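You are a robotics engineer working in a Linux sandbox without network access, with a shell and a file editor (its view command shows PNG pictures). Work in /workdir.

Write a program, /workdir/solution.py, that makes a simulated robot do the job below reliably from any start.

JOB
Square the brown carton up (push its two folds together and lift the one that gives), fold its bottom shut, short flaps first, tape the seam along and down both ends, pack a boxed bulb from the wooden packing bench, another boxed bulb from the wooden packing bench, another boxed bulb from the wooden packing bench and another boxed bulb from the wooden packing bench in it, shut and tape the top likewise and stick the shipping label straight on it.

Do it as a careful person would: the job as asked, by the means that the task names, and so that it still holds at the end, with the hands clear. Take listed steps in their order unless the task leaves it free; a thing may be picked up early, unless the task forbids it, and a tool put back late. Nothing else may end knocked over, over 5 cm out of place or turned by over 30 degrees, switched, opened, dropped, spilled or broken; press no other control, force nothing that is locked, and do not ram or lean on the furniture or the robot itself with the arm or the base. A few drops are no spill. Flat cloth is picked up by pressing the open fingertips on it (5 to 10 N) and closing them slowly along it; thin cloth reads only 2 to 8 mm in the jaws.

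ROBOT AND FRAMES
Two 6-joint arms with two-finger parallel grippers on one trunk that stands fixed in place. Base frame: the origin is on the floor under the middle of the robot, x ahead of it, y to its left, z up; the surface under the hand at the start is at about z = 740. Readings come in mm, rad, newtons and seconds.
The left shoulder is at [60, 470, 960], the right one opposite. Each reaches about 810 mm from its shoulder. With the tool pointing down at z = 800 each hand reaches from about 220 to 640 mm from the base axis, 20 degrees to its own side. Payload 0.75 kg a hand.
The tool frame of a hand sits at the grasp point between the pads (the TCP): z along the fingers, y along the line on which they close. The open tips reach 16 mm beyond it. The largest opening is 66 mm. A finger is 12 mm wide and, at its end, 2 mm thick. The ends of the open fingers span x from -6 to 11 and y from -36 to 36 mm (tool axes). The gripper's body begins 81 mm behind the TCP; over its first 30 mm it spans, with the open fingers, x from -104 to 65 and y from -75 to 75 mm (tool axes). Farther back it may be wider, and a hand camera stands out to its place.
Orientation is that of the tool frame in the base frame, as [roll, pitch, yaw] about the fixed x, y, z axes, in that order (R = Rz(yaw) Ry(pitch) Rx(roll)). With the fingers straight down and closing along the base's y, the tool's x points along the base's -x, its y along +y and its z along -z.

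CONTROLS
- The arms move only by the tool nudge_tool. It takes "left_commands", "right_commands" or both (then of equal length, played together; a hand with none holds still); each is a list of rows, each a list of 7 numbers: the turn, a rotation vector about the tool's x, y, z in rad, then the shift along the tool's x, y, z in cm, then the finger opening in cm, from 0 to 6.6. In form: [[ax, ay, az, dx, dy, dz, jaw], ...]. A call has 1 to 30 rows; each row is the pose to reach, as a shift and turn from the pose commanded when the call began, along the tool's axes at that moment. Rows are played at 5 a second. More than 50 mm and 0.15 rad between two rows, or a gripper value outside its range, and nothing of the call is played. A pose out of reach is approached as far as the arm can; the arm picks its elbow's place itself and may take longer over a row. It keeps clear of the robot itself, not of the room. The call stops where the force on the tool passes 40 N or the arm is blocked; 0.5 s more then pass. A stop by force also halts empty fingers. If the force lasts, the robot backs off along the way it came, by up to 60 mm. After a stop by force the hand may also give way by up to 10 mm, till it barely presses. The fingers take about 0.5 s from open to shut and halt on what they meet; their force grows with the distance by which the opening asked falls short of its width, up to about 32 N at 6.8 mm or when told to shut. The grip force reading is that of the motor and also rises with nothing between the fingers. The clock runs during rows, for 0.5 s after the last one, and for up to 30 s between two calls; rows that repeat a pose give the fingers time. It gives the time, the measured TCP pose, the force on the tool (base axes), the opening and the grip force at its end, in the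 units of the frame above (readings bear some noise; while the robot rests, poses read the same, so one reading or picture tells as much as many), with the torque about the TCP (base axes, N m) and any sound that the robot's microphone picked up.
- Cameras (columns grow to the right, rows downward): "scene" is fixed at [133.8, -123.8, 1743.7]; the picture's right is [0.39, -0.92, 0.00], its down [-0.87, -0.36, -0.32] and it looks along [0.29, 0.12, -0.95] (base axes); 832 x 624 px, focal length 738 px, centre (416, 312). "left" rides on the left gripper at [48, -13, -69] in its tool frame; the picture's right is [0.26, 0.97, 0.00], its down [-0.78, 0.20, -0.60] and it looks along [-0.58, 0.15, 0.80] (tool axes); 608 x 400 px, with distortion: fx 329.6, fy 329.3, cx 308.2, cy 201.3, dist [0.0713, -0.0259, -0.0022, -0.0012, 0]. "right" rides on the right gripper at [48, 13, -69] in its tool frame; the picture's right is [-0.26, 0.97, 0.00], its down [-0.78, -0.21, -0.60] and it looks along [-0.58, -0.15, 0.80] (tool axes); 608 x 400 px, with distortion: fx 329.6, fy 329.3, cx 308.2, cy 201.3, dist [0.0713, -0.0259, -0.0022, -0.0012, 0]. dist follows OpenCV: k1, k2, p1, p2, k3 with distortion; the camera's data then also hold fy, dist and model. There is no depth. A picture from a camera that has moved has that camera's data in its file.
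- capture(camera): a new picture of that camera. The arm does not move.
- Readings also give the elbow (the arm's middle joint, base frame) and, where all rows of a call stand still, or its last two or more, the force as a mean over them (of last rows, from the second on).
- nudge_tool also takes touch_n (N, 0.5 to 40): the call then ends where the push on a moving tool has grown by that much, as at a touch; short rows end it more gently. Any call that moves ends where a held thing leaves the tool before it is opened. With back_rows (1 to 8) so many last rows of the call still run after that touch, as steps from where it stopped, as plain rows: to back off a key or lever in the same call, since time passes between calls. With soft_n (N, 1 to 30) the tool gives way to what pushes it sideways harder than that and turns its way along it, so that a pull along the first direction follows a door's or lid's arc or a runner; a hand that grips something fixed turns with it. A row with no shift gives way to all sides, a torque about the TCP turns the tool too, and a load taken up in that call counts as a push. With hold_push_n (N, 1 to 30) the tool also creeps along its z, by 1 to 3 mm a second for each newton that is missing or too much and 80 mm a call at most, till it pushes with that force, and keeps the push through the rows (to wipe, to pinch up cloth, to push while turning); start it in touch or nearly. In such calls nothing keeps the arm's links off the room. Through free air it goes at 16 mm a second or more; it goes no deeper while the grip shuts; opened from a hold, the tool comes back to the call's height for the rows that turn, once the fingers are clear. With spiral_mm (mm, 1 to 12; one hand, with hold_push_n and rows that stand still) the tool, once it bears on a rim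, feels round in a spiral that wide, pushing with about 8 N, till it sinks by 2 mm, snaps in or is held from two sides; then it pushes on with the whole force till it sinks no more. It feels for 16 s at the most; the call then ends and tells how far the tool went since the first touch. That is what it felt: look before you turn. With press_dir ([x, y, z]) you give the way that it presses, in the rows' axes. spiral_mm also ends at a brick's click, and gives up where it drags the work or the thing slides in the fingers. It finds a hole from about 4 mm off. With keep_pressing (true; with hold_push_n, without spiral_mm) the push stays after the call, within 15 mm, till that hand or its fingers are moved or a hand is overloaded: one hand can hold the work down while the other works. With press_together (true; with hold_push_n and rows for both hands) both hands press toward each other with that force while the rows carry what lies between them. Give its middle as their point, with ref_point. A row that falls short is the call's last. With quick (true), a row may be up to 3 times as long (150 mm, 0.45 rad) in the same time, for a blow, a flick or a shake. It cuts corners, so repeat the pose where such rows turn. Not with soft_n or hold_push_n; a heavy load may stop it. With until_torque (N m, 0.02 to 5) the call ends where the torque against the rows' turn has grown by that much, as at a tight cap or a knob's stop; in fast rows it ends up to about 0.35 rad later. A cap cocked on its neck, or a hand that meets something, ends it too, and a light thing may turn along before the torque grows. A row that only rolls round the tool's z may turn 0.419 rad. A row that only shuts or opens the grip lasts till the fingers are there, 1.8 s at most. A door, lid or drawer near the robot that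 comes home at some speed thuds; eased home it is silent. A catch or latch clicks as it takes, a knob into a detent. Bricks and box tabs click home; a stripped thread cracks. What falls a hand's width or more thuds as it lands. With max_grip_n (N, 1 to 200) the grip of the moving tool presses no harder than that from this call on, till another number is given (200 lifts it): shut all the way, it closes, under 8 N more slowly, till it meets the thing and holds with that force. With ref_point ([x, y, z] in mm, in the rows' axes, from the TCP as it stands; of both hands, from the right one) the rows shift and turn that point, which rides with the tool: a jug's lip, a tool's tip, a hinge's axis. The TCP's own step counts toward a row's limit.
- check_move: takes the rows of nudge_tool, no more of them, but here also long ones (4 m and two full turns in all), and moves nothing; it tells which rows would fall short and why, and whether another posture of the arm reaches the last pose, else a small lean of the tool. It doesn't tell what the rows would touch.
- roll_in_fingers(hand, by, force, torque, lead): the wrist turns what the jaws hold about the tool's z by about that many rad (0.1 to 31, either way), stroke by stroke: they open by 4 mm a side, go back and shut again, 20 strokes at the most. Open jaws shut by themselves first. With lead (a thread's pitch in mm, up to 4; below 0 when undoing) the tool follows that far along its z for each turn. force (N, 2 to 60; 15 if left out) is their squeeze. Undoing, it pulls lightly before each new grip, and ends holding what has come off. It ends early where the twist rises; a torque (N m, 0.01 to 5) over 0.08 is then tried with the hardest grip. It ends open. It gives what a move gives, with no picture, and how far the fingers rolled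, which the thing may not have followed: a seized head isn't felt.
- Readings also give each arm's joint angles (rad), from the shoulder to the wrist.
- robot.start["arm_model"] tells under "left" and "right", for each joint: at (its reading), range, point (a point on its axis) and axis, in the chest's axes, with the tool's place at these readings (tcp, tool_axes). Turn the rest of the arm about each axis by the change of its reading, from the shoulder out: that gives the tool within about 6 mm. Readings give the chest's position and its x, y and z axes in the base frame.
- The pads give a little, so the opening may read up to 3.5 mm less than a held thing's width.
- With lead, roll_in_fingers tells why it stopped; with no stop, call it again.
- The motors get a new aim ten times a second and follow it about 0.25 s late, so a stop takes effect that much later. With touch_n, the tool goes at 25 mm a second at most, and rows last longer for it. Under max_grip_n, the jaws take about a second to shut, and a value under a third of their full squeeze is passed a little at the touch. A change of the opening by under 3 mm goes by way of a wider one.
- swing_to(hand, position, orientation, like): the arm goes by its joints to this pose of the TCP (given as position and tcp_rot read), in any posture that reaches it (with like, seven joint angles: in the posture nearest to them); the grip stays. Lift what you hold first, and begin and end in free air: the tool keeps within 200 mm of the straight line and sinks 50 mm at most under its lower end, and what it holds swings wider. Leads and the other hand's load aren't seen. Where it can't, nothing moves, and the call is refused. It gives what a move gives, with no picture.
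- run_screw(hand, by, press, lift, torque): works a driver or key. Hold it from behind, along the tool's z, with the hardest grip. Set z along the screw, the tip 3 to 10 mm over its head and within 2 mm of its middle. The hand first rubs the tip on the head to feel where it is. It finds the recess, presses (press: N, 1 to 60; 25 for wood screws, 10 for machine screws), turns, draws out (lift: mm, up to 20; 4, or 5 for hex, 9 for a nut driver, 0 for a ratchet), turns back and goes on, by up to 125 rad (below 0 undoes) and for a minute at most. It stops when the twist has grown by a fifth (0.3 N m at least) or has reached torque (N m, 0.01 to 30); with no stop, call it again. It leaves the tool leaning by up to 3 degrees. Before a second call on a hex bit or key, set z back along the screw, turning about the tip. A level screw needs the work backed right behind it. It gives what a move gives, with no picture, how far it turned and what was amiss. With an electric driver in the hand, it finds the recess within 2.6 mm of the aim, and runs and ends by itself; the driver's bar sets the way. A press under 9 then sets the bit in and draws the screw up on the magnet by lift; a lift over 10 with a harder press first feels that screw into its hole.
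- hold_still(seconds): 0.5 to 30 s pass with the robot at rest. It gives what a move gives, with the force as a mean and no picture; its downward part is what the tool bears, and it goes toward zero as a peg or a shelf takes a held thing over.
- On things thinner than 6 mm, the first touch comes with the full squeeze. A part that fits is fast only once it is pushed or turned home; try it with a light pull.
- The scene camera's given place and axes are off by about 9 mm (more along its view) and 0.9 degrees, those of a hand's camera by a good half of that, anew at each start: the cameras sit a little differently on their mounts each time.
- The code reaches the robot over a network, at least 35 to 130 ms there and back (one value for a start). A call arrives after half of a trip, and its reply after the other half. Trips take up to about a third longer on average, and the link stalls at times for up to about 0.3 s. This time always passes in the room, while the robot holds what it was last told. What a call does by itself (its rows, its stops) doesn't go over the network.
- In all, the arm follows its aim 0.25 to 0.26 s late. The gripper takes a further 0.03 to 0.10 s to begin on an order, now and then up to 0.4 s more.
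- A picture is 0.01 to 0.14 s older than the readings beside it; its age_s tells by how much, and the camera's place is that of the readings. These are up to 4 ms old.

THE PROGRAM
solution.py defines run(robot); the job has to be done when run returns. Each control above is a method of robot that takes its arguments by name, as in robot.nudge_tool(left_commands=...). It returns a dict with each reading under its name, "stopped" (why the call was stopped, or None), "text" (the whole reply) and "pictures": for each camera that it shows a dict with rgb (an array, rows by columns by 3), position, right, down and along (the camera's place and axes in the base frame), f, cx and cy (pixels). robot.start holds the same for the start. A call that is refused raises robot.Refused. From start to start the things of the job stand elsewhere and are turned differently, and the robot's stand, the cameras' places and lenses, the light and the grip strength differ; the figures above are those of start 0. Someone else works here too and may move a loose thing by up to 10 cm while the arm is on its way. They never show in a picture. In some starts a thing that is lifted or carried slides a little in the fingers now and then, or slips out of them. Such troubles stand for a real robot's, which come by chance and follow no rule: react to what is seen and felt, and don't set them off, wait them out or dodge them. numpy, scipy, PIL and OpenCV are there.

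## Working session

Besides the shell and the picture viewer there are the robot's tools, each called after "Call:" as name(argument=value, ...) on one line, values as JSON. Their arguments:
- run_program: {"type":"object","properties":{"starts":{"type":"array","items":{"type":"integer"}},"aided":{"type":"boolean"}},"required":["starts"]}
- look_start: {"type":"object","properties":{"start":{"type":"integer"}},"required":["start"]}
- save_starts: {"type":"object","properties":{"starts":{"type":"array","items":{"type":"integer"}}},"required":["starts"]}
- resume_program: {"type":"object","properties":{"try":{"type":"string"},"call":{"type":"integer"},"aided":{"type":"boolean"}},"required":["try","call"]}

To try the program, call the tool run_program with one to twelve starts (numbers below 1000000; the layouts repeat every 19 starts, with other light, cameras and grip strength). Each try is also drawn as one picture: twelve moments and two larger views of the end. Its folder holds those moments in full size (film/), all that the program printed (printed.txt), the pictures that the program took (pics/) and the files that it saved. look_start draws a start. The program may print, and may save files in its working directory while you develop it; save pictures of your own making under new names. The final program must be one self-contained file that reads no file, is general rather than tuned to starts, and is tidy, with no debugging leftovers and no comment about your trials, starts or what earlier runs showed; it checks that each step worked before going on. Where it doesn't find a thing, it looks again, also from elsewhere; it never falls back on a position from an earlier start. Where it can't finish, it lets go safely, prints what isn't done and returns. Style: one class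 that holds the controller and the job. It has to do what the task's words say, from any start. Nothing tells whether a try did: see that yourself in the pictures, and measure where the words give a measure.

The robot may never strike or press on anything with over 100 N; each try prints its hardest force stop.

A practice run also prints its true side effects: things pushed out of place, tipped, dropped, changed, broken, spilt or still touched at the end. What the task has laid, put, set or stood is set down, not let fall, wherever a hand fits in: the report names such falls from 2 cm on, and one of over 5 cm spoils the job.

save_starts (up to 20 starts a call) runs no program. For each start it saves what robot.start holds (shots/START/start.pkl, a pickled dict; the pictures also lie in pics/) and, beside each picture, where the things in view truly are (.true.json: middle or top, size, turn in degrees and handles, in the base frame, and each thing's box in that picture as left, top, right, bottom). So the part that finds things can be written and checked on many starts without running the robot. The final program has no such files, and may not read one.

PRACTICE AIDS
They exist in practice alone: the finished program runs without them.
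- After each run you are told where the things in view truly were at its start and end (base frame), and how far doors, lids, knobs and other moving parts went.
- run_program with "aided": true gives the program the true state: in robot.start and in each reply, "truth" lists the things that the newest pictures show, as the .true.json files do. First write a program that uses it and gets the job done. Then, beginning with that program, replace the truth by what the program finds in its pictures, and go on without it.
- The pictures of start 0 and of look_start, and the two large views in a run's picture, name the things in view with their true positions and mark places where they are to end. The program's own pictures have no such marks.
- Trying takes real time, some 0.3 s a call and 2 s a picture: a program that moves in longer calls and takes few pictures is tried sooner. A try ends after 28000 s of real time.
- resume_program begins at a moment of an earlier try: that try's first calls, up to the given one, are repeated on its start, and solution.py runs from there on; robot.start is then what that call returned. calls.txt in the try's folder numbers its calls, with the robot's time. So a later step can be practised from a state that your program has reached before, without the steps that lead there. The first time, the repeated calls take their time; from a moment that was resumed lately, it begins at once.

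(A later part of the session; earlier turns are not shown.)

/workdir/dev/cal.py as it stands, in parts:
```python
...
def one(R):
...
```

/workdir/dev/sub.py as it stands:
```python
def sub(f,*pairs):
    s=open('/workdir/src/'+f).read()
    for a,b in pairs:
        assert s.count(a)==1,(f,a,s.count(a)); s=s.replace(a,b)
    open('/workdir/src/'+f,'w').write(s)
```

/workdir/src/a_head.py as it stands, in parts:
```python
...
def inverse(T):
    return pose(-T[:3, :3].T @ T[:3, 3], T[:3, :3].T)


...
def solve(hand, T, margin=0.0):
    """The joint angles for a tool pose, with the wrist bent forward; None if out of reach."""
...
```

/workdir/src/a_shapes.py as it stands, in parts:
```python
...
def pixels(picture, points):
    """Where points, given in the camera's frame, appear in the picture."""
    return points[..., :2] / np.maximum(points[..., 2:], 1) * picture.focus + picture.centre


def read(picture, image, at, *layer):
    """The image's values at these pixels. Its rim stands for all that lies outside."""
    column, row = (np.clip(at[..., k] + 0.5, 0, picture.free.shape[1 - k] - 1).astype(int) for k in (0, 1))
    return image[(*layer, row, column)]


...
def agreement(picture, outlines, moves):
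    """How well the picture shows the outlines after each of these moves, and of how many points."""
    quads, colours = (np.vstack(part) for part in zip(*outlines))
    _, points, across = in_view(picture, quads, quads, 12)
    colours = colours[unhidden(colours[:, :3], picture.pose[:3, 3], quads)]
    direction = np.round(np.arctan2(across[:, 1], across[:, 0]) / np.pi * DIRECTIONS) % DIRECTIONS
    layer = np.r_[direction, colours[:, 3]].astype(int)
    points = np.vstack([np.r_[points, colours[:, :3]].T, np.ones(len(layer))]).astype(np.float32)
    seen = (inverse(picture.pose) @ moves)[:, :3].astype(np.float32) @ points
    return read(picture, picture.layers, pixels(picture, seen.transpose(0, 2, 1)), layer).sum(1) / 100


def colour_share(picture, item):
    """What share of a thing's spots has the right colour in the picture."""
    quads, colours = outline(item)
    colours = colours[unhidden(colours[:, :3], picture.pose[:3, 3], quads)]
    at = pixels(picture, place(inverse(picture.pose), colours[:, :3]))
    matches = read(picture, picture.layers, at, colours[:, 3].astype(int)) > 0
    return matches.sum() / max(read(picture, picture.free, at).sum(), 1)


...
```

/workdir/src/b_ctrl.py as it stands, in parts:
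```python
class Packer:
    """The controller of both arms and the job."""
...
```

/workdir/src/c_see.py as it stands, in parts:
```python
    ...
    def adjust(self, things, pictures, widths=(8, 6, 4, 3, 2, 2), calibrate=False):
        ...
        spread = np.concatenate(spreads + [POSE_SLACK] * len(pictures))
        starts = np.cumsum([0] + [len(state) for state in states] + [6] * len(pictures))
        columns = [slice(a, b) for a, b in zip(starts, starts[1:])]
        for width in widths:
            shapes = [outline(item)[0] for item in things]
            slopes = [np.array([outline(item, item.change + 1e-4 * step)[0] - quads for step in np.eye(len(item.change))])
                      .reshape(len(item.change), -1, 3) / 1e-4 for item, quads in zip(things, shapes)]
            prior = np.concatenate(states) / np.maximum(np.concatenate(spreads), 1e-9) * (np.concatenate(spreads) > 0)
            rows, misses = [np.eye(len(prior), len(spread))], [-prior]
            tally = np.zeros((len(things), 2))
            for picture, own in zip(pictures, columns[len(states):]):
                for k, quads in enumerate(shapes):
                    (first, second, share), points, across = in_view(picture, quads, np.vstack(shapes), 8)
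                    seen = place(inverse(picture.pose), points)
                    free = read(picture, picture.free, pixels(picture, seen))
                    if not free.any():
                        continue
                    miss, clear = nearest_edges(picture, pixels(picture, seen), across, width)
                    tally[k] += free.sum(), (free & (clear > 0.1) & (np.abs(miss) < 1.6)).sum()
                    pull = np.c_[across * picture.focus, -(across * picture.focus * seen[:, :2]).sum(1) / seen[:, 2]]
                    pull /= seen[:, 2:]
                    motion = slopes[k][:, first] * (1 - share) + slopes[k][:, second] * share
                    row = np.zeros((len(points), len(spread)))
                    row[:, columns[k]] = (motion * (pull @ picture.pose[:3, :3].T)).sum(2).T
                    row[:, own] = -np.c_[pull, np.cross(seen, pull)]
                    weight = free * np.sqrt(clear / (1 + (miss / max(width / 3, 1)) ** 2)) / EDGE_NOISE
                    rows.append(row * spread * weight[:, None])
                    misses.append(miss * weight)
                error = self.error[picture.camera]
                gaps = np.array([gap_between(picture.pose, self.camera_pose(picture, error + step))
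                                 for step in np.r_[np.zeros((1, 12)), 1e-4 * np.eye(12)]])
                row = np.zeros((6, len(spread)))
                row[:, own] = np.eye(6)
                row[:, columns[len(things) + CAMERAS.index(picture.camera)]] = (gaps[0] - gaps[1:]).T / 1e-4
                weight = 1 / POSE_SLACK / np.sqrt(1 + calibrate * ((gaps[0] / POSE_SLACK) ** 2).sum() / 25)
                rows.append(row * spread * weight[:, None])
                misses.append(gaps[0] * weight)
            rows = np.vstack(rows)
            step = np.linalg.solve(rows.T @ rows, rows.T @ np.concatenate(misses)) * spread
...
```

```bash
cd /workdir/src; cat f_tape.py g_label.py g_main.py
```

```text
    # ------------------------------------------------------------------ the tape gun

    def gun_arc(self, lying, hang):
        """Tool poses that raise the lying gun's handle about its nose, lift it off and draw it near.

        The nose is first dragged nearer where the arm would not reach, and the hand is twisted a
        little against the handle where the wrist would be at its stop.
        """
        nose, grip = pose([ROLLER_RADIUS, 0, -29]), place(self.held, 9 * Z)
        for drag in range(0, 181, 30):
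            guns = [lying @ pose(-drag * X * (angle > 0)) @ nose @ pose(R=turn(Y, angle)) @ inverse(nose)
                    for angle in np.linspace(0, hang, 8)]
            points = [place(gun, grip) + 9 * Z for gun in guns]
            points += [points[-1] + 40 * Z, [self.near_edge + 145, min(points[-1][1], -560), points[-1][2] + 80]]
            for twist in sorted(range(-14, 15), key=abs):
                R = (lying @ gun_grasp(0))[:3, :3] @ turn(Z, twist)
                arc = [pose(p, R) for p in points]
                angles = [solve("right", T, 0.07) for T in arc]
                if all(q is not None and q[2] > 0.75 for q in angles) and np.ptp([q[5] for q in angles]) < 1:
                    return arc
        raise Mishap("the tape gun is out of reach")

    def take_gun(self, gun):
        self.held = gun_grasp(GUN_HANG)
        self.swing({"right": shifted(self.gun_arc(gun, GUN_HANG)[0] @ pose(R=turn(Y, 25)), 130 * Z)}, OPEN)
        gun = self.confirm(thing(gun_shape, gun, np.divide(KNOWN, 3)), "right", [0])
        arc = self.gun_arc(gun, GUN_HANG)
        self.move("right", goal(shifted(arc[0], 90 * Z), jaw=50), arc[0], speed=80)
        if not 14 < self.grip("right", 0, LOOSE_GRIP) < 28:
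            raise Mishap("the tape gun is not in the fingers")
        if self.gun_home is None:
            self.gun_home = gun
        self.load["right"] = GUN_WEIGHT / 2, np.zeros(3)
        self.move("right", *arc[1:-2], speed=80)
        self.grip("right", 0, FIRM_GRIP)
        self.load["right"] = GUN_WEIGHT, place(inverse(self.held), GUN_MASS_CENTRE)
        self.move("right", *arc[-2:], speed=100)

    def hang(self):
        return np.degrees(np.arctan2(self.held[0, 2], -self.held[2, 2]))

    def beside_carton(self):
        """Where the hanging gun has room to turn."""
        return pose([self.near_edge + 185, -550, BENCH + 150], self.upright_gun(0, 0, 90)[:3, :3])

    def settle_gun(self):
        """Show the gun to the left camera and tilt the hand till the gun hangs as the wrist needs."""
        shown = pose([410, -500, BENCH + 215], aim(turn(Z, -25) @ -X, -Z))
        plumb = GUN_HANG - 10
        for attempt in range(6):
            eye = np.array([230, -170, 1130]) + attempt % 2 * np.array([-20, -20, 40])
            self.swing({"right": shown @ gun_grasp(plumb)}, pace=0.7)
            self.swing({"left": viewpoint("left", eye, place(shown, [-130, 50, 0]))}, OPEN)
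            if self.measure_gun():
                if 54 < self.hang() < 77:
                    return self.swing({"right": self.beside_carton() @ self.held}, pace=0.7)
                plumb = np.clip(plumb + (9 if self.hang() < GUN_HANG else -9), 30, 80)
        raise Mishap("the tape gun hangs askew in the fingers")

    def upright_gun(self, y, z, lean):
        """The gun with its roller at (y, z) in the carton's middle plane and its handle raised by lean."""
        return self.carton @ pose([-3, y, z], aim(-X, -Y * cos(lean) - Z * sin(lean)))

    def roller(self, y, z, lean, force=(0, 0), play=0):
        """The goal that has the roller at (y, z) in the carton's middle plane, pushing with force.

        A push turns the handle to one end of its play (-1 or 1), so the hand turns ahead by as much.
        """
        gun = self.upright_gun(y, z, lean)
        T, wrench, jaw = goal(gun @ self.held, self.carton[:3, 1:3] @ force, point=gun[:3, 3])
        return pose(T[:3, 3], turn(gun[:3, 2], HANDLE_PLAY * play) @ T[:3, :3]), wrench, jaw

    def on_top(self, x, y, heading, camera, up=0, force=0):
        """The goal of the left hand with its open fingertips on the shut flaps."""
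        back = cos(heading) * X + sin(heading) * Y
        R = aim(-back * cos(37) - Z * sin(37), camera * Z)
        return goal(self.carton @ tips_at([x, y, TOP + 3 + up], R), -force * Z, OPEN)

    def hold_flaps(self):
        """Press both long flaps down with the left hand's open fingertips astride the seam."""
        self.swing({"left": self.on_top(0, 70, 90, -1, 150)[0]}, OPEN)
        self.unmoved()
        self.move("left", self.on_top(0, 70, 90, -1, 70), speed=120)
        self.move("left", self.on_top(0, 70, 90, -1), self.on_top(0, 70, 90, -1, force=13), speed=45)
        if self.miss("left")[2] > 12:
            raise Mishap("the flaps do not shut")
        self.folds[2:] = 90

    def run_tape(self):
        """Roll one strip up the far end, along the seam and down the near end."""
        end, low, r = HALF[1] + CARD / 2, TOP - TAPE_LEG, ROLLER_RADIUS
        on_far, on_top, on_near = ((WALL_PRESS, 0), -1), ((0, -TOP_PRESS), -1), ((-WALL_PRESS, 0), 1)

        def roll(*waypoints, speed=25, spin=0.15):
            self.move("right", *[self.roller(*waypoint) for waypoint in waypoints], speed=speed, spin=spin)

        def feel(*waypoint):
            """Press the roller on, and go by where it truly meets the carton from here on."""
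            y, z, lean, (sideways, _), _ = waypoint
            for attempt in range(3):
                roll(waypoint, speed=15)
                wanted = place(self.carton, [0, y, z])
                miss = (place(self.tool("right") @ inverse(self.aimed("right")), wanted) - wanted) @ self.carton[:3, :3]
                miss = np.clip(miss[1] if sideways else miss[2] + GIVE, -7, 7)
                if sideways:
                    self.carton = self.carton @ pose(miss * Y)
                else:
                    self.held = pose(-miss / sin(lean) * X) @ self.held
                if abs(miss) < 2.5:
                    return

        roll((-end - 40, TOP - 15, 90), speed=120)
        roll((-end - 25, low, 92), speed=70)
        roll((-end - r, low, 92))
        feel(-end - r, low, 92, *on_far)
        roll((-end - r, TOP - 14, 90, *on_far), (-end - r, TOP - 2, 80, *on_far))
        roll((-end - r + 2, TOP + 8, 76, (4.5, -0.5), -1), (-end - 3, TOP + r + 2, 74, (1, -1), -1),
             (-end + 8, TOP + r + 1, 74, (1, -2), -1), speed=10)
        roll((-end + 9, TOP + r, 74, *on_top), (-end + 15, TOP + r, 64, *on_top), speed=10)
        roll((-70, TOP + r, 64, *on_top), speed=35)
        self.move("left", self.on_top(0, 70, 90, -1), self.on_top(0, 80, 90, -1, 75), speed=60)
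        self.swing({"left": self.on_top(68, 92, 35, 1, 65)[0]})
        self.move("left", self.on_top(56, 74, 35, 1, 15), speed=80)
        self.move("left", self.on_top(56, 74, 35, 1), self.on_top(56, 74, 35, 1, force=12), speed=30)
        feel(-65, TOP + r, 64, *on_top)
        roll((end - 15, TOP + r, 64, *on_top), speed=35)
        roll((end, TOP + r, 64, *on_top), (end + 6, TOP + r - 2, 64, (0, -4), -1), speed=8)
        roll((end + r + 3, TOP + 2, 63, (0, 0), -1), (end + r + 5, TOP - 6, 56, (0, 0), 0.3), speed=30, spin=0.25)
        roll((end + r + 1, TOP - 15, 54, (-1, 0), 0.5), (end + r, TOP - 20, 52, *on_near), speed=12)
        feel(end + r, TOP - 22, 50, *on_near)
        roll((end + r, TOP - 30, 43, *on_near), (end + r, low, 40, *on_near))
        roll((end + r, low, 60, (-4.5, 0), 1), spin=0.2)
        roll((end + r + 12, low, 62), (end + r + 10, TOP + r + 12, 76), speed=50, spin=0.3)
        self.move("left", self.on_top(56, 74, 35, 1), self.on_top(56, 74, 35, 1, 60), speed=60)
        self.park("left")
        roll((-end - 35, TOP + r + 20, 76), speed=150)
        self.move("right", self.beside_carton() @ self.held)

    def put_gun_back(self):
        """Set the gun's nose down where it lay, then lower the handle about it."""
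        arc = self.gun_arc(self.gun_home, self.hang())
        self.swing({"right": arc[-1]}, pace=0.7)
        self.move("right", arc[-2], speed=100)
        self.move("right", arc[-3], speed=50)
        self.grip("right", 0, LOOSE_GRIP)
        self.load["right"] = GUN_WEIGHT / 2, np.zeros(3)
        self.move("right", *arc[-4::-1], speed=70)
        self.load["right"] = None
        self.grip("right", 50)
        self.move("right", shifted(arc[0], 130 * Z), speed=100)

    def tidy_gun(self):
        """See that the gun lies where it was taken from, and else lay it there again."""
        gun = self.find_gun()
        if np.greater(apart(*(T @ pose([-142, 51, 0]) for T in (gun, self.gun_home))), (35, 0.35)).any():
            self.take_gun(gun)
            self.put_gun_back()
            raise Mishap("the tape gun was not in its place")

    def tape(self):
        self.take_gun(self.find_gun())
        self.settle_gun()
        self.hold_flaps()
        self.run_tape()
        self.put_gun_back()


    # ------------------------------------------------------------------ the label

    def on_label(self, label, along=0, up=0, jaw=None):
        """The left hand's goal with the label's near end between its fingertips."""
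        R = aim(X * cos(LABEL_PITCH) - Z * sin(LABEL_PITCH), Y)
        return goal(label @ tips_at([LABEL_PINCH - LABEL[0] + along, 0, up], R), jaw=jaw)

    def take_label(self):
        """Lift the label's free end with one finger, pinch it and peel it off the feeder."""
        if self.again:
            self.label = pose_of(self.find([thing(label_shape, self.label)], ["left"]))
        self.swing({"left": self.on_label(self.label, -45, 50)[0]}, OPEN)
        self.label = self.confirm(thing(label_shape, self.label, KNOWN), "left")
        self.move("left", self.on_label(self.label, -25, jaw=30), self.on_label(self.label), speed=50)
        self.move("left", self.on_label(self.label, 0, 2, 14), self.on_label(self.label, 2, 12, 8), speed=15)
        self.grip("left", 0)
        self.move("left", self.on_label(self.label, 12, 52), speed=30)
        self.move("left", self.on_label(self.label, 5, 130), speed=70)

    def label_spot(self):
        """On one long flap, overlapping the tape and reading along it."""
        return self.carton @ flat(LABEL_ACROSS, 0, TOP, -90)

    def stick_label(self):
        """Lay the label on a flap, far end first; hold it there while the fingers leave; press it on."""
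        label = self.label_spot()

        def pressing(x, y, up=0, force=0):
            return self.on_top(LABEL_ACROSS + x, y, 200, -1, up, force)

        def press(x, y):
            self.move("right", pressing(x, y, 14), speed=90)
            self.move("right", pressing(x, y), pressing(x, y, force=12), speed=30)

        self.swing({"left": self.on_label(label, 30, 125)[0], "right": pressing(-120, -90, 60)[0]})
        self.unmoved()
        self.move("left", self.on_label(label, 31, 80), speed=60)
        self.move("left", self.on_label(label, 30, 68), speed=15)
        self.move("left", *[self.on_label(label, 100 * (1 - cos(a)) + 2, 100 * sin(a)) for a in (35, 25, 15, 8)], speed=25)
        press(0, -19)
        self.grip("left", 14)
        self.move("left", self.on_label(label, -25, 22), speed=20)
        self.move("left", self.on_label(label, -70, 70), speed=80)
        self.park("left")
        spots = (0, -19), (22, -14), (22, 20), (-26, 12), (-26, -22), (0, 17)
        for last, spot in zip(spots, spots[1:]):
            self.move("right", pressing(*last, 14), speed=60)
            press(*spot)
        self.move("right", pressing(*spots[-1], 70), speed=80)

    def put_label_on(self):
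        self.take_label()
        self.stick_label()

    def label_shows(self):
        """Whether the newest pictures show the label lying straight on the carton."""
        label = self.locate(thing(partial(label_shape, BROWN), shifted(self.label_spot(), Z)), self.pictures)
        return label.fit > 0.6 and np.less(apart(pose_of(label), self.label_spot()), (25, 0.17)).all()

    # ------------------------------------------------------------------ getting clear

    def draw_back(self, hand, height=1050):
        """Take a hand back along its fingers, then up, as far as it reaches."""
        way = [self.aimed(hand)]
        for step in [5 * Z - 15 * way[0][:3, 2]] * 2 + [20 * Z] * 20:
            if way[-1][2, 3] < height and solve(hand, shifted(way[-1], step), 0.05) is not None:
                way.append(shifted(way[-1], step))
        self.move(hand, *way, speed=100)

    def return_bulb(self):
        if self.taken_from is not None and self.opening("left") > 42:
            self.draw_back("left", 1000)
            self.set_down(self.taken_from)

    def return_gun(self):
        if self.load["right"] is not None and self.opening("right") > 14:
            self.draw_back("right", 1150)
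            self.put_gun_back()

    def let_go(self, hand):
        self.load[hand] = self.taken_from = None
        self.grip(hand, OPEN)
        self.draw_back(hand)

    def retreat(self):
        """Put back what the hands hold and get them clear, as far as that goes."""
        for part in (partial(self.synchronise, "left"), self.return_bulb, partial(self.let_go, "left"),
                     partial(self.synchronise, "right"), self.return_gun, partial(self.let_go, "right"), self.park):
            try:
                part()
            except (Mishap, self.robot.Refused) as mishap:
                print("Getting clear:", mishap)

    # ------------------------------------------------------------------ the job

    def bring(self, where):
        """Move the carton to the place for a step, unless it is about there."""
        for attempt in range(2):
            if self.folds is None:
                now, spot, go = self.blank, self.blank_spot(), self.drag_blank
            else:
                now, spot = self.carton, where(self.carton[2, 3] - BENCH)
                go = partial(self.shift_carton, spot)
            if np.less(apart(now, spot), (35, 0.2) if self.folds is None else (18, 0.09)).all():
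                return
            self.doubts = [self.carton_thing()]
            go()
            self.see_carton()

    def see_carton(self):
        self.find_carton(*self.doubts)
        self.doubts = []

    def work(self, where, act, done):
        """Do a step on the carton at its place, and see whether it worked."""
        if self.doubts:
            self.see_carton()
            if done():
                return
        if where:
            self.bring(where)
        self.doubts = [self.carton_thing()]
        act()
        self.see_carton()
        if not done():
            raise Mishap("the pictures show that it did not work")

    def turn_upright(self):
        """Take the carton's taped side as its bottom from here on."""
        self.carton, self.folds = self.carton @ pose(R=turn(Y, 180)), np.array([0.0, 90, 0, 0, 0, 0])

    def steps(self):
        """The job as a list of what is to be done and how."""
        def step(what, where, act, done):
            return what, partial(self.work, where, act, done)

        def roll(what, where, above, up):
            return step(what, where, partial(self.roll_carton, HALF[2] + FLAP, above), lambda: self.carton[:3, 2] @ up > 0.7)

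        def close(side):
            fold, work = f"fold the {side} shut", self.work_spot
            return [step(fold, work, partial(self.crease_flap, -1), lambda: self.folds[2] > 18 and min(self.folds[4:]) > 35),
                    step(fold, work, partial(self.crease_flap, 1), lambda: self.folds[3] > 18),
                    step(fold, work, self.press_flaps, lambda: min(self.folds[2:]) > 38),
                    step(f"tape the {side}", self.station, self.tape, lambda: min(self.folds[2:]) == 90 and self.tape_shows())]

        quarters = (-1, 1), (-1, -1), (1, 1), (1, -1)
        return [("find the things", self.survey),
                *[("move the bulbs out of the way", partial(self.clear_bulb, index)) for index in range(4)],
                step("square the carton up", self.blank_spot, self.square, lambda: self.folds is not None),
                roll("stand the carton on end", None, HALF[2] + FLAP, Z),
                *close("bottom"),
                roll("turn the carton over", self.work_spot, TOP, X),
                roll("turn the carton over", None, TOP, -Z),
                ("turn the carton over", self.turn_upright),
                step("open the top", self.work_spot, self.spread_flaps, lambda: max(self.folds[2:4]) < -8),
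                *[step(f"pack bulb {index + 1}", self.work_spot, partial(self.pack_bulb, index, *quarter),
                       lambda index=index: index not in self.bulbs) for index, quarter in enumerate(quarters)],
                *close("top"),
                ("put the tape gun back", self.tidy_gun),
                step("stick the label on", self.station, self.put_label_on, self.label_shows)]

    def attempt(self, what, step):
        """Do a step; after a mishap get clear and try again. Tell whether it is done."""
        for attempt in range(TRIES):
            self.again = attempt > 0
            try:
                step()
                return True
            except (Mishap, self.robot.Refused) as mishap:
                print(f"Trying to {what}: {mishap}")
                self.retreat()
        return False

    def run(self):
        steps = self.steps()
        for number, (what, step) in enumerate(steps):
            if not self.attempt(what, step):
                print("Not done:", "; ".join(dict.fromkeys(what for what, _ in steps[number:])))
                return
        print("The carton is packed, taped and labelled.")
```

```bash
cd /workdir; cat src/h.py; cat src/b.sh; cat src/t3.py; cat dev/sm.py; cat dev/call.sh; cat /tmp/w1.py; ls dev
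```

```text
# ======================= development harness =======================
from scipy.optimize import least_squares
import pickle, os, sys, traceback, glob
np.set_printoptions(precision=2,suppress=True,linewidth=200)
MOCK=os.getcwd().startswith('/tmp/mock')
_log=sys.stdout if MOCK else open('log.txt','w')
def say(*a): print(*a,file=_log,flush=True)
def f0(v): return '['+' '.join(str(int(round(float(x)))) for x in v)+']'
def hand_points(j):
    P=[]
    for z in (16,0,-25,-50,-80):
        for s in (1,-1):
            for x in (-6,min(6+(16-z)*.34,30)): P.append([x,s*(j/2+2+min((16-z)*.42,25)),z])
    P+=[[x,y,z] for x in (-35,35) for y in (-75,-35,0,35,75) for z in (-81,-105)]
    P+=[[x,y,z] for x in (-104,-70) for y in (-25,25) for z in (-95,-135)]+[[65,y,z] for y in (-30,30) for z in (-69,-120)]
    P+=[[35*cos(a),35*sin(a),z] for a in range(0,360,60) for z in (-150,-200,-235)]
    return np.array(P)
def boxdist(T,half,P):
    d=np.abs(place(inverse(T),P))-half
    return (np.linalg.norm(np.maximum(d,0),axis=1)+np.minimum(d.max(1),0)).min()
class Dev(Packer):
    QUIET=True; WATCH=('brown carton','shipping label')
    def __init__(s,robot):
        if RESUME and not MOCK:
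            s.robot=robot; s.reply=robot.start
        else: super().__init__(robot); s.number=0
        s.truth={}; s.shown={}; s.states={}; s.tr=[]; s.note(robot.start)
        if RESUME and not MOCK:
            S=min((pickle.load(open(f,'rb')) for f in glob.glob(f'/workdir/runs/{RESUME}*/states.pkl')),key=lambda S:min(abs(k-s.reply['time'])+np.linalg.norm(pickle.loads(v).get('sent',{}).get('left',np.eye(4))[:3,3]-s.reply['left_position'])/100 for k,v in S.items())); s.states={k:v for k,v in S.items() if k<=s.reply['time']+.35}
            say('resume',s.reply['time'],max(s.states)); s.__dict__.update(pickle.loads(s.states[max(s.states)])); s.doubts=[]; s.__dict__.setdefault('gun_home',None)
    def keep(s):
        s.states[round(s.reply['time'],1)]=pickle.dumps({k:v for k,v in s.__dict__.items() if k not in('robot','reply','states','shown','tr','pictures','doubts') and not callable(v) and k[0]!='_'})
        pickle.dump(s.states,open('states.pkl','wb'))
    def note(s,r):
        s.tr=r.get('truth',[])
        for t in s.tr:
            if t['name']=='boxed bulb': s.tb=getattr(s,'tb',[])[-11:]+[t]
            if t['name']!='boxed bulb': s.truth[t['name'].replace('brown carton ','')]=t
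    def show(s):
        o=[]
        for t in s.tr:
            n=t['name'].replace('brown carton ','')
            if 'now' in t: o.append(f"{''.join(w[0] for w in n.split())}={t['now']:.0f}")
            elif n in s.WATCH: o.append(f"{n.split()[-1]}{f0(t['centre'])}y{t['yaw']:.0f}t{t['tilt']}")
        key=lambda x:x.split('=')[0].split('[')[0]; o=[x.replace('=-0','=0') for x in sorted(o)]
        new=[x for x in o if s.shown.get(key(x))!=x and key(x) not in('rw','bw')]; s.shown.update({key(x):x for x in o})
        if new and not MOCK: say('   T:',' '.join(new))
    def obstacles(s):
        e=getattr(s,'near_edge',205)+35
        o={'plat':(pose([0,0,800]),[160,420,90])}
        if hasattr(s,'label'):
            o['feeder']=(s.label@pose([14,0,-38]),[72,60,38]); o['leaflet']=(pose([e+305+50+5,-190+s.dy,873],turn(Y,19.7)),[5,210,143])
            fn=[f.name for f in traceback.extract_stack()]
            if 'swing' in fn or 'square' in fn or 'carry' in fn:
                for k,b in s.bulbs.items(): o[f'bulb{k}']=(b,BULB)
                if s.load['right'] is None: o['roll']=(s.gun0@pose([-101,60,0]),[50,50,29]); o['handle']=(s.gun0@pose([-231,34,0]),[64,11,14])
            if ('swing' in fn or 'take_gun' in fn or 'put_gun_back' in fn) and s.folds is not None: o['carton']=(s.carton,[82,122,58 if s.folds[2]>=90 else 100 if s.folds[2]>45 else 136])
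        return o
    def play(s,steps,**kw):
        for h in steps[0]:
            for i,st in enumerate(steps):
                if solve(h,st[h][0]) is None: say('UNREACHABLE',h,i,len(steps),f0(st[h][0][:3,3]),st[h][0][:3,2],'wrist',np.linalg.norm(place(st[h][0],-200*Z)-[60,470*SIDE[h],960]).round()); break
        if MOCK:
            o=[]
            for h in steps[0]:
                Q=np.array([solve(h,st[h][0]) for st in steps if solve(h,st[h][0]) is not None]).reshape(-1,6)
                if len(Q) and (np.abs(np.diff(Q,axis=0)).max(initial=0)>.5 or (Q-JOINT_LOW).min()<.06 or (JOINT_HIGH-Q).min()<.06 or Q[:,4].min()<.15 or Q[:,2].min()<.45): o.append(f'{h} joints {Q.min(0)} {Q.max(0)}')
                P=np.vstack([place(st[h][0],hand_points(st[h][2] if st[h][2] is not None else s.jaw[h])) for st in steps])
                if s.load[h] is not None: P=np.vstack([P]+[place(st[h][0]@inverse(s.held),GUNP) for st in steps])
                for n,(T,half) in s.obstacles().items():
                    d=boxdist(T,np.array(half),P)
                    if d<10: o.append(f'{h} {n} {d:.0f}')
            if len(steps[0])==2 or True:
                d=min(np.linalg.norm(place(st.get('left',s.target['left'])[0],hand_points(66))[:,None]-place(st.get('right',s.target['right'])[0],hand_points(66)),axis=2).min() for st in steps)
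                if d<35: o.append(f'hands {d:.0f}')
            if o: say('  !',s.where(),'; '.join(o))
        return super().play(steps,**kw)
    def where(s):
        st=[f for f in traceback.extract_stack() if f.name not in('play','follow','move','together','send','swing','where','watch','look','find','find_carton','see_carton','confirm','unmoved','grip','<module>','run','_run_code')]
        return f'{st[-1].name}:{st[-1].lineno}' if st else ''
    def send(s,rows,options):
        ok=super().send(rows,options); L=s.reply
        if not MOCK and not (s.QUIET and ok):
            say(f"t{L['time']:.1f} {s.where()} "+' | '.join(f"{h[0]} {f0(s.tool(h)[:3,3])} e{f0(s.tool(h)[:3,3]-s.aimed(h)[:3,3])} F{f0(L[h+'_ft_force'])} j{L[h+'_opening']}" for h in rows[0]))
        if L['stopped']: say('   STOP',L['stopped'][:160])
        for l in L['text'].split('\n'):
            if l and l!=L["stopped"] and not l.startswith(('left_','right_','time','chest','left joints allow','right joints allow','stops so far','heard: rip')): say('   >>',l[:200])
        return ok
    def capture(s,camera):
        r=s.robot.capture(camera=camera); s.note(r); s.show(); return s.picture_from(camera,r['pictures'][camera])
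    def look(s,*c): return [] if MOCK else super().look(*c)
    def grip(s,hand,jaw,force=200):
        o=super().grip(hand,jaw,force)
        if not MOCK and jaw==0: say('   grip',hand,o,s.reply[hand+'_gripper_force'])
        return 20 if MOCK and hand=='right' else o
    def survey(s):
        if not MOCK:
            t0=time.process_time(); super().survey(); say('  bench',round(s.near_edge),round(s.left_end),'blank',xyy(s.blank),'label',xyy(s.label),*[xyy(b) for b in s.bulbs.values()],'cpu',round(time.process_time()-t0))
            return say('  ',*[f0(s.error[c]*([1e3]*6+[1]*3+[1e3]*3)) for c in CAMERAS])
        k=int(os.environ.get('K',10))
        L={}; exec(open('/workdir/dev/layouts.py').read().replace("__name__=='__main__'","0"),L); o,b=L['things'](k)
        lw=o.get('left wall',o.get('back wall')); yaw=np.degrees(np.arctan2(-lw['axis'][1],-lw['axis'][0]))
        s.blank=flat(*lw['centre'][:2],740,yaw)@pose([0,-120 if 'left wall' in o else 80,0])
        s.bulbs=dict(enumerate(sorted([flat(*t['centre'],t['yaw']) for t in b],key=lambda T:-T[1,3]))); t=o['shipping label']; s.label=flat(*t['centre'],t['yaw']+90)
        dx,dy=SHIFT.get(k,(0,0)); s.near_edge=205+dx; s.left_end=390+dy; s.dy=dy
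        g=[float(v) for v in os.environ.get('G','424,-548,5').split(',')]; s.gun0=flat(g[0]+dx,g[1]+dy,769,g[2])@pose([142,-51,0])
        for h in HANDS: s.synchronise(h)
        s.park()
    def calibrate(s,*a):
        th=super().calibrate(*a); say('  fits',f0([t.fit*100 for t in th])); return th
    def find(s,items,hands=HANDS,**k):
        if not MOCK: return super().find(items,hands,**k)
        s.watch(items[0].guess[:3,3],hands); return items[0]
    def locate(s,item,pictures):
        g=item.guess; super().locate(item,pictures)
        say('   locate',getattr(item.shape,'__name__','stuck')[:6],xyy(pose_of(item)),'z',round(item.guess[2,3]),'d',f0(pose_of(item)[:2,3]-g[:2,3]),f0(item.more+item.change[6:]),'fit',round(item.fit,2),int(item.count)); return item
    def confirm(s,item,hand,*a):
        if MOCK: return item.guess
        g=item.guess
        try: return super().confirm(item,hand,*a)
        finally: say('   confirm',item.shape.__name__[:5],xyy(pose_of(item)),'d',(pose_of(item)-g)[:2,3].round(1),round(wrap(yaw_of(pose_of(item))-yaw_of(g)),1),'fit',round(item.fit,2),int(item.count),'tint',round(colour_share(s._pic,item),2))
    def adjust(s,things,*a,**k): super().adjust(things,*a,**k); s._fit=things[0].fit; s._pic=a[0][0]
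    def unmoved(s):
        if not MOCK: super().unmoved()
    def likeliest(s,item,pictures):
        if len(pictures)==1:
            n=s.search(item,pictures,(20,20),range(-6,7,2))[0]; f=s.search(item,pictures,(120,120),range(-39,40,3))[0]
            say('   hover',s.where(),round(n[0]),f0((n[1]-item.guess)[:2,3]),'far',round(f[0]),f0((f[1]-item.guess)[:2,3]))
        return super().likeliest(item,pictures)
    def find_gun(s):
        if MOCK:
            for eye in ((320,-500,1100),(410,-600,1080),(250,-620,1050)): s.swing({'right':viewpoint('right',np.array(eye),np.array([450,-530,BENCH]))},OPEN)
            return s.gun0
        G=super().find_gun(); t=s.truth.get('red tape gun'); say('   gun',xyy(G),xyy(flat(*t['centre'],t['yaw'])@pose([142,-51,0])) if t else ''); return G
    def measure_gun(s):
        if MOCK: return 1
        fit=super().measure_gun(); say('   gun in hand',fit,round(s._fit,2),'hang',round(s.hang(),1),'at',place(s.held,9*Z).round(1))
        if s.truth:
            s.capture('left'); H,x=s.true_gun(); say('     true',x[:3].round(1),place(H,9*Z).round(1),'roller err',(inverse(s.held)-inverse(H))[:3,3].round(1))
        return fit
    def tape_shows(s):
        r=MOCK or super().tape_shows(); say('   tape shows',r); return r
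    def move(s,hand,*g,**k):
        super().move(hand,*g,**k)
        if not MOCK and k.get('speed')==15 and hand=='right':
            w=(s.aimed('right')@pose(R=turn(Y,0))@inverse(s.held))[:3,3]; m=(place(s.tool('right')@inverse(s.aimed('right')),w)-w)@s.carton[:3,:3]
            o=''
            if s.truth:
                s.capture('scene'); H,x=s.true_gun(); G=inverse(s.carton)@s.tool('right')@inverse(H); o=f'true roller {f0(G[:3,3])} hang,pry {f0(x[:2])}'
            say('   feel',m.round(1),'along',place(s.held,9*Z)[0].round(1),o)
    def pick_bulb(s,*a): s._hold=super().pick_bulb(*a); return s._hold
    def release_bulb(s,jaw):
        if s.truth and not MOCK and hasattr(s,'_hold'):
            s.note(s.robot.capture(camera='left')); B=s.tool('left')@inverse(s._hold); t=min((t for t in s.tr if t['name']=='boxed bulb'),key=lambda t:np.linalg.norm(t['centre']-B[:3,3]),default=None)
            if t: say('   held bulb',f0(place(inverse(B),t['centre'])),'tilt',t.get('tilt'),'miss',f0(s.miss('left')))
        super().release_bulb(jaw)
    def label_shows(s): return MOCK or super().label_shows()
    def retreat(s):
        say('RETREAT',traceback.format_exc().strip().split('\n')[-1],[f'{f.name}:{f.lineno}' for f in traceback.extract_tb(sys.exc_info()[2])][2:]); s.retreats=getattr(s,'retreats',0)+1
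        if s.retreats>MAXRETREAT: raise SystemError('too many retreats')
        super().retreat()
    def true_gun(s):
        t=s.truth['red tape gun']; T=s.tool('right')
        mk=lambda x:pose(x[3:],turn(X,x[2])@turn(Z,x[1])@gun_grasp(x[0])[:3,:3])
        def f(x):
            G=T@inverse(mk(x))
            return np.r_[place(G,[-142,51,0])-t['centre'],place(G,HANDLE)-t['handles'][0],np.degrees(np.arccos(G[2,2]))-t['tilt'],x[2]*.3,(x[4]-33)*.2]
        r=least_squares(f,[70,0,0,-220,34,0])
        return mk(r.x),r.x
    def run(s):
        steps=s.steps()
        for s.number in range(s.number,min(len(steps),UNTIL+1)):
            what,step=steps[s.number]; s.keep(); say('==',s.number,what,round(s.reply['time'],1))
            if not s.attempt(what,step): return say('FAILED',what)
        s.number+=1; s.keep(); say('== end',round(s.reply['time'],1))
import time
def xyy(T): return '('+' '.join(f'{v:.0f}' for v in (*T[:2,3],yaw_of(T)))+')'
RESUME=None; UNTIL=99; MAXRETREAT=2
SHIFT={10:(0,100),1:(50,-50),5:(50,50),14:(50,50),8:(50,50),13:(50,50),3:(50,50),11:(50,50),2:(50,-50),6:(50,-50),16:(50,-50),17:(50,0),12:(50,0),9:(50,0)}
GUNP=np.array([[-101+53*cos(a),60.5+53*sin(a),z] for a in range(0,360,30) for z in (-28,28)]+[[x,y,z] for x in (11,-60) for y in (-11,11) for z in (-28,28)])
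HANDLE=np.array([-236,34,0])
def go(s): s.run()
def run(robot):
    s=Dev(robot)
    try: go(s)
    except Exception as e: say('ABORT',repr(e)); say('' if isinstance(e,SystemError) else traceback.format_exc()[-900:]); print('ABORT',repr(e))
#!/bin/bash
cd /workdir/src; cat a_head.py $(ls a_[i-z]*.py 2>/dev/null) b_ctrl.py $(ls c_*.py 2>/dev/null) d_job.py f_tape.py $(ls g_*.py 2>/dev/null) h.py "$@" > ../solution.py; python3 -m py_compile ../solution.py
RESUME='076'; UNTIL=10; MAXRETREAT=0
_tg=Dev.take_gun
def tg(s):
    s.grip('right',0); s.grip('right',OPEN); _tg(s)
Dev.take_gun=tg
import sys,glob,re
# anomalies of a run
for d in sorted(glob.glob(f'/workdir/runs/{sys.argv[1]}_*')):
    if len(sys.argv)>2 and d.split('start')[1] not in sys.argv[2:]: continue
    L=open(d+'/log.txt').read().split('\n'); print('#',d.split('/')[-1]); step=''; first=True
    for l in L:
        if l.startswith('=='):
            step=l.split()[1]; first=True
            if 'end' in l.split()[1]: print(l)
            continue
        m=re.search(r'fit ([\d.]+)',l); bad=False
        if l.startswith(('RETREAT','FAILED','ABORT')) or 'STOP' in l or '>>' in l and l.strip()!='>> heard: snap' or 'fits' in l or 'shows False' in l or 'hand False' in l or 'UNREACH' in l or re.match(r't\d',l): bad=True
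        if l.startswith('   confirm') and (float(m[1])<.78 or float(l.split()[-1])<.78): bad=True
        if l.startswith('   locate'):
            if first and float(m[1])<.64: bad=True
            first=False
        else: first=True
        if l.startswith('   hover'):
            w=l.replace('[',' ').replace(']',' ').split()
            if float(w[6])>float(w[2])+2: bad=True
        if bad: print(' ',step,l.strip().replace('<run_path>.Mishap: ','')[:170])
#!/bin/bash
# call.sh NNN_startK step -> call number at which that step begins
cd /workdir/runs/$1; t=$(grep -E "^== $2 " log.txt | tail -1 | awk '{print $NF}'); awk -v t=$t '$2<=t+0.05 && $4!="capture"{n=$0} END{print n}' calls.txt
exec(open('/workdir/dev/v.py').read())
def state(run,t=1e9):
    S=pickle.load(open(f'/workdir/runs/{run}/states.pkl','rb')); s=Packer(SimpleNamespace(start=pickle.load(open(f'/workdir/shots/10/start.pkl','rb'))))
    s.__dict__.update(pickle.loads(S[max(k for k in S if k<=t)])); return s
def pic(s,run,n): return develop(filepic(s,glob.glob(f'/workdir/runs/{run}/pics/{n:03d}_*.png')[0]))
def nums(R,c): return [int(os.path.basename(f)[:3]) for f in sorted(glob.glob(f'/workdir/runs/{R}/pics/*{c}.png'))]
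allk.sh
b.sh
cal.py
call.sh
e1.py
e10.py
e11.py
e2.py
e3.py
e4.py
e5.py
e6.py
e7.py
e8.py
e9.py
fitarm.py
fitcam.py
fitkp.py
fitmodel.py
kin.py
layouts.py
lib.py
m.py
mock.py
mont.py
sm.py
st.py
st2.py
st3.py
sub.py
v.py
vis.py
```

```bash
cd /workdir; ls runs/081_start2 runs/081_start7; tail -5 runs/081_start2/printed.txt; tail -3 runs/081_start2/calls.txt; tail -5 runs/081_start7/printed.txt; dmesg 2>/dev/null | tail -5; cp -r src src_ctx10
```

```text
runs/081_start2:
calls.txt
film
film.png
log.txt
pics
printed.txt
solution.py
states.pkl

runs/081_start7:
calls.txt
film
film.png
log.txt
pics
printed.txt
solution.py
states.pkl
56 95.5 s capture
57 95.5 s capture
58 101.6 s nudge_tool
```

```bash
cd /workdir; cat dev/cal.py; cat dev/v.py; ls runs/081_start2/pics | wc -l; ls runs/081_start2/film; cat runs/081_start2/log.txt; /usr/bin/time -v python3 dev/cal.py 081_start2 2>&1 | grep -E "Maximum res|Elapsed|fit|Error" | head
```

```text
exec(open('/workdir/dev/v.py').read())
from multiprocessing import Pool
def setq(s,h,T): s.reply[h+'_position']=T[:3,3]; s.reply[h+'_tcp_rot']=Rotation.from_matrix(T[:3,:3]).as_euler('xyz')
exec(os.environ.get('PRE',''))
def one(R):
    k=int(R.split('start')[1]); st=dict(pickle.load(open(f'/workdir/shots/{k%19}/start.pkl','rb'))); s=Packer(SimpleNamespace(start=st))
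    S=pickle.load(open(f'/workdir/runs/{R}/states.pkl','rb')); s.on_tool=pickle.loads(S[min(S)])['on_tool']
    F=sorted(glob.glob(f'/workdir/runs/{R}/pics/*.png'))[3:22]; scene=[];close=[]
    for i,f in enumerate(F):
        for h in HANDS: setq(s,h,forward(h,SURVEY[-1])[0] if i=={'left':9,'right':18}[h] else pose([300,420*SIDE[h],1000],DOWN))
        (scene if 'scene' in f else close).append(filepic(s,f))
    t0=time.time(); th=s.calibrate(scene,close); b,bl,l=truth(k)
    e=[xyy(pose_of(th[0]))-xyy(b),xyy(pose_of(th[1]))-xyy(l)]
    return f"{R} fits {[round(t.fit*100) for t in th]} bench {xyy(pose_of(th[2]))} blank {e[0]} label {e[1]} \n     "+' '.join(str(np.round(s.error[c]*([1e3]*6+[1]*3+[1e3]*3)).astype(int)[6*(c=='scene'):].tolist()).replace(',','') for c in CAMERAS)
if __name__=='__main__':
    for r in Pool(2).imap(one,[os.path.basename(d) for a in sys.argv[1:] for d in sorted(glob.glob(f'/workdir/runs/{a}*'))]): print(r)
import sys,pickle,glob,json,time,os
S='/workdir/src/'
exec(compile(''.join(open(f).read() for f in [S+'a_head.py']+sorted(glob.glob(S+'a_[i-z]*.py'))+[S+'b_ctrl.py']+sorted(glob.glob(S+'c_*.py'))+[S+'d_job.py',S+'f_tape.py']+sorted(glob.glob(S+'g_*.py'))),'src','exec'))
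np.set_printoptions(precision=1,suppress=True,linewidth=200)
L={}; exec(open('/workdir/dev/layouts.py').read().replace("__name__=='__main__'","0"),L)
def truth(k):
    o,b=L['things'](k%19); lw=o.get('left wall',o.get('back wall')); yaw=np.degrees(np.arctan2(-lw['axis'][1],-lw['axis'][0])); t=o['shipping label']
    return flat(*lw['centre'][:2],740,yaw)@pose([0,-120 if 'left wall' in o else 80,0]),[flat(*t['centre'],t['yaw']) for t in b],flat(*t['centre'],t['yaw']+90)
def xyy(T): return np.r_[T[:2,3],yaw_of(T)]
def draw(p,things,scale=1,crop=None):
    im=cv2.resize(p.rgb[...,::-1],None,fx=scale,fy=scale,interpolation=cv2.INTER_CUBIC if scale>1 else cv2.INTER_AREA); Q=np.vstack([outline(t)[0] for t in things])
    _,P,ac=in_view(p,Q,Q,6); uv=pixels(p,place(inverse(p.pose),P)); miss,cl=nearest_edges(p,uv,ac,2); fr=read(p,p.free,uv)
    for u,m,c,f in zip(uv,miss,cl,fr):
        if f: cv2.circle(im,tuple(int(v) for v in ((u+.5)*scale-.5)*16),int(12*max(scale,1)**.5),(0,255,0) if c>.1 and abs(m)<1.6 else (255,0,255),-1,cv2.LINE_AA,4)
    return im if crop is None else im[int(crop[1]*scale):int(crop[3]*scale),int(crop[0]*scale):int(crop[2]*scale)]
def mont(ims,cols):
    h=max(i.shape[0] for i in ims); w=max(i.shape[1] for i in ims); W=np.zeros((h*((len(ims)+cols-1)//cols),w*cols,3),'u1')
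    for j,i in enumerate(ims): W[(j//cols)*h:(j//cols)*h+i.shape[0],(j%cols)*w:(j%cols)*w+i.shape[1]]=i
    cv2.imwrite('/tmp/m.png',W)
def load(k):
    rec=pickle.load(open(f'/workdir/runs/071_start{k}/rec.pkl','rb')); s=Packer(SimpleNamespace(start=rec[0][1]))
    first=[s.picture_from(c,s.reply['pictures'][c]) for c in CAMERAS]; P=[]
    for c,r,last in rec[1:]: s.reply=last; P.append(s.picture_from(c,r['pictures'][c]))
    return s,first,P,rec
def filepic(s,f):
    d=json.load(open(f[:-4]+'.json')); d['rgb']=cv2.imread(f)[...,::-1].copy(); return s.picture_from(f[:-4].split('_')[-1],d)
def robot_of(k):
    s=Packer(SimpleNamespace(start=pickle.load(open(f'/workdir/shots/{k}/start.pkl','rb'))))
    for c in CAMERAS: s.picture_from(c,s.reply['pictures'][c])
    if os.path.exists(f'/tmp/cal{k}.pkl'): s.error,s.fingers=pickle.load(open(f'/tmp/cal{k}.pkl','rb'))[:2]
    return s
44
00_0s.png
01_12s.png
02_18s.png
03_32s.png
04_44s.png
05_47s.png
06_61s.png
07_66s.png
08_80s.png
09_92s.png
10_96s.png
11_102s.png
== 0 find the things 0.0
   T: bbf=0 btf=0 carton[418 -231 742]y-100t0 fbf=0 ftf=0 label[609 80 815]y-104t0 lbf=0 ltf=0 lw=2
```

```bash
cd /workdir; cat > /tmp/mem.py <<'E'
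import resource,tracemalloc
src=open('/workdir/dev/cal.py').read().split("if __name__")[0]; exec(src)
def rss(): return resource.getrusage(resource.RUSAGE_SELF).ru_maxrss//1024
print('base',rss())
_s=Packer.search
def S(self,*a,**k):
    t=time.process_time(); r=_s(self,*a,**k); print('search',rss(),round(time.process_time()-t,1)); return r
Packer.search=S
_a=Packer.adjust
def A(self,*a,**k):
    t=time.process_time(); r=_a(self,*a,**k); print('adjust',rss(),round(time.process_time()-t,1)); return r
Packer.adjust=A
print(one('081_start5')); print(rss(),time.process_time())
E
python3 /tmp/mem.py
```

```text
base 78
search 339 2.5
search 340 0.6
search 351 1.6
adjust 352 0.1
adjust 569 2.5
search 569 1.0
search 569 4.5
adjust 569 4.0
081_start5 fits [99, 96, 86, 96, 98, 96, 94] bench [259.3 436.8  -0.5] blank [-1.9 -4.  -0.6] label [ 1.1 -6.5 -0.5] 
     [4 0 -4 22 -21 8 -5 -4 5 12 -1 0] [2 0 4 -32 9 -21 -1 -2 12 0 2 1] [6 -3 -3 12 -1 18]
569 23.712225428
```

```bash
cd /workdir/src; cat > /tmp/p.py <<'E'
exec(open('/workdir/dev/sub.py').read())
sub('a_shapes.py',('''    seen = (inverse(picture.pose) @ moves)[:, :3].astype(np.float32) @ points
    return read(picture, picture.layers, pixels(picture, seen.transpose(0, 2, 1)), layer).sum(1) / 100
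''','''    views = (inverse(picture.pose) @ moves)[:, :3].astype(np.float32)
    return np.concatenate([read(picture, picture.layers, pixels(picture, (some @ points).transpose(0, 2, 1)), layer).sum(1)
                           for some in np.array_split(views, len(views) // 500 + 1)]) / 100
'''))
sub('c_see.py',('''            rows, misses = [np.eye(len(prior), len(spread))], [-prior]
''','''            sums = squares(np.eye(len(prior), len(spread)), -prior, np.ones(len(prior)))
'''),('''                    rows.append(row * spread * weight[:, None])
                    misses.append(miss * weight)
''','''                    sums += squares(row * spread, miss, weight)
'''),('''                rows.append(row * spread * weight[:, None])
                misses.append(gaps[0] * weight)
            rows = np.vstack(rows)
            step = np.linalg.solve(rows.T @ rows, rows.T @ np.concatenate(misses)) * spread
''','''                sums += squares(row * spread, gaps[0], weight)
            step = np.linalg.solve(sums[:, :-1], sums[:, -1]) * spread
'''))
sub('a_shapes.py',('''def colour_share(''','''def squares(rows, misses, weights):
    """These rows' part in the normal equations of a weighted least-squares fit."""
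    return (rows.T * weights ** 2) @ np.c_[rows, misses]


def colour_share('''))
E
python3 /tmp/p.py; cd ..; python3 /tmp/mem.py
```

```text
base 78
search 327 1.9
search 328 0.5
search 329 1.4
adjust 329 0.2
adjust 330 4.0
search 330 1.0
search 330 4.2
adjust 330 5.9
081_start5 fits [99, 96, 86, 96, 98, 96, 94] bench [259.3 436.8  -0.5] blank [-1.9 -4.  -0.6] label [ 1.1 -6.5 -0.5] 
     [4 0 -4 22 -21 8 -5 -4 5 12 -1 0] [2 0 4 -32 9 -21 -1 -2 12 0 2 1] [6 -3 -3 12 -1 18]
330 24.759993704
```

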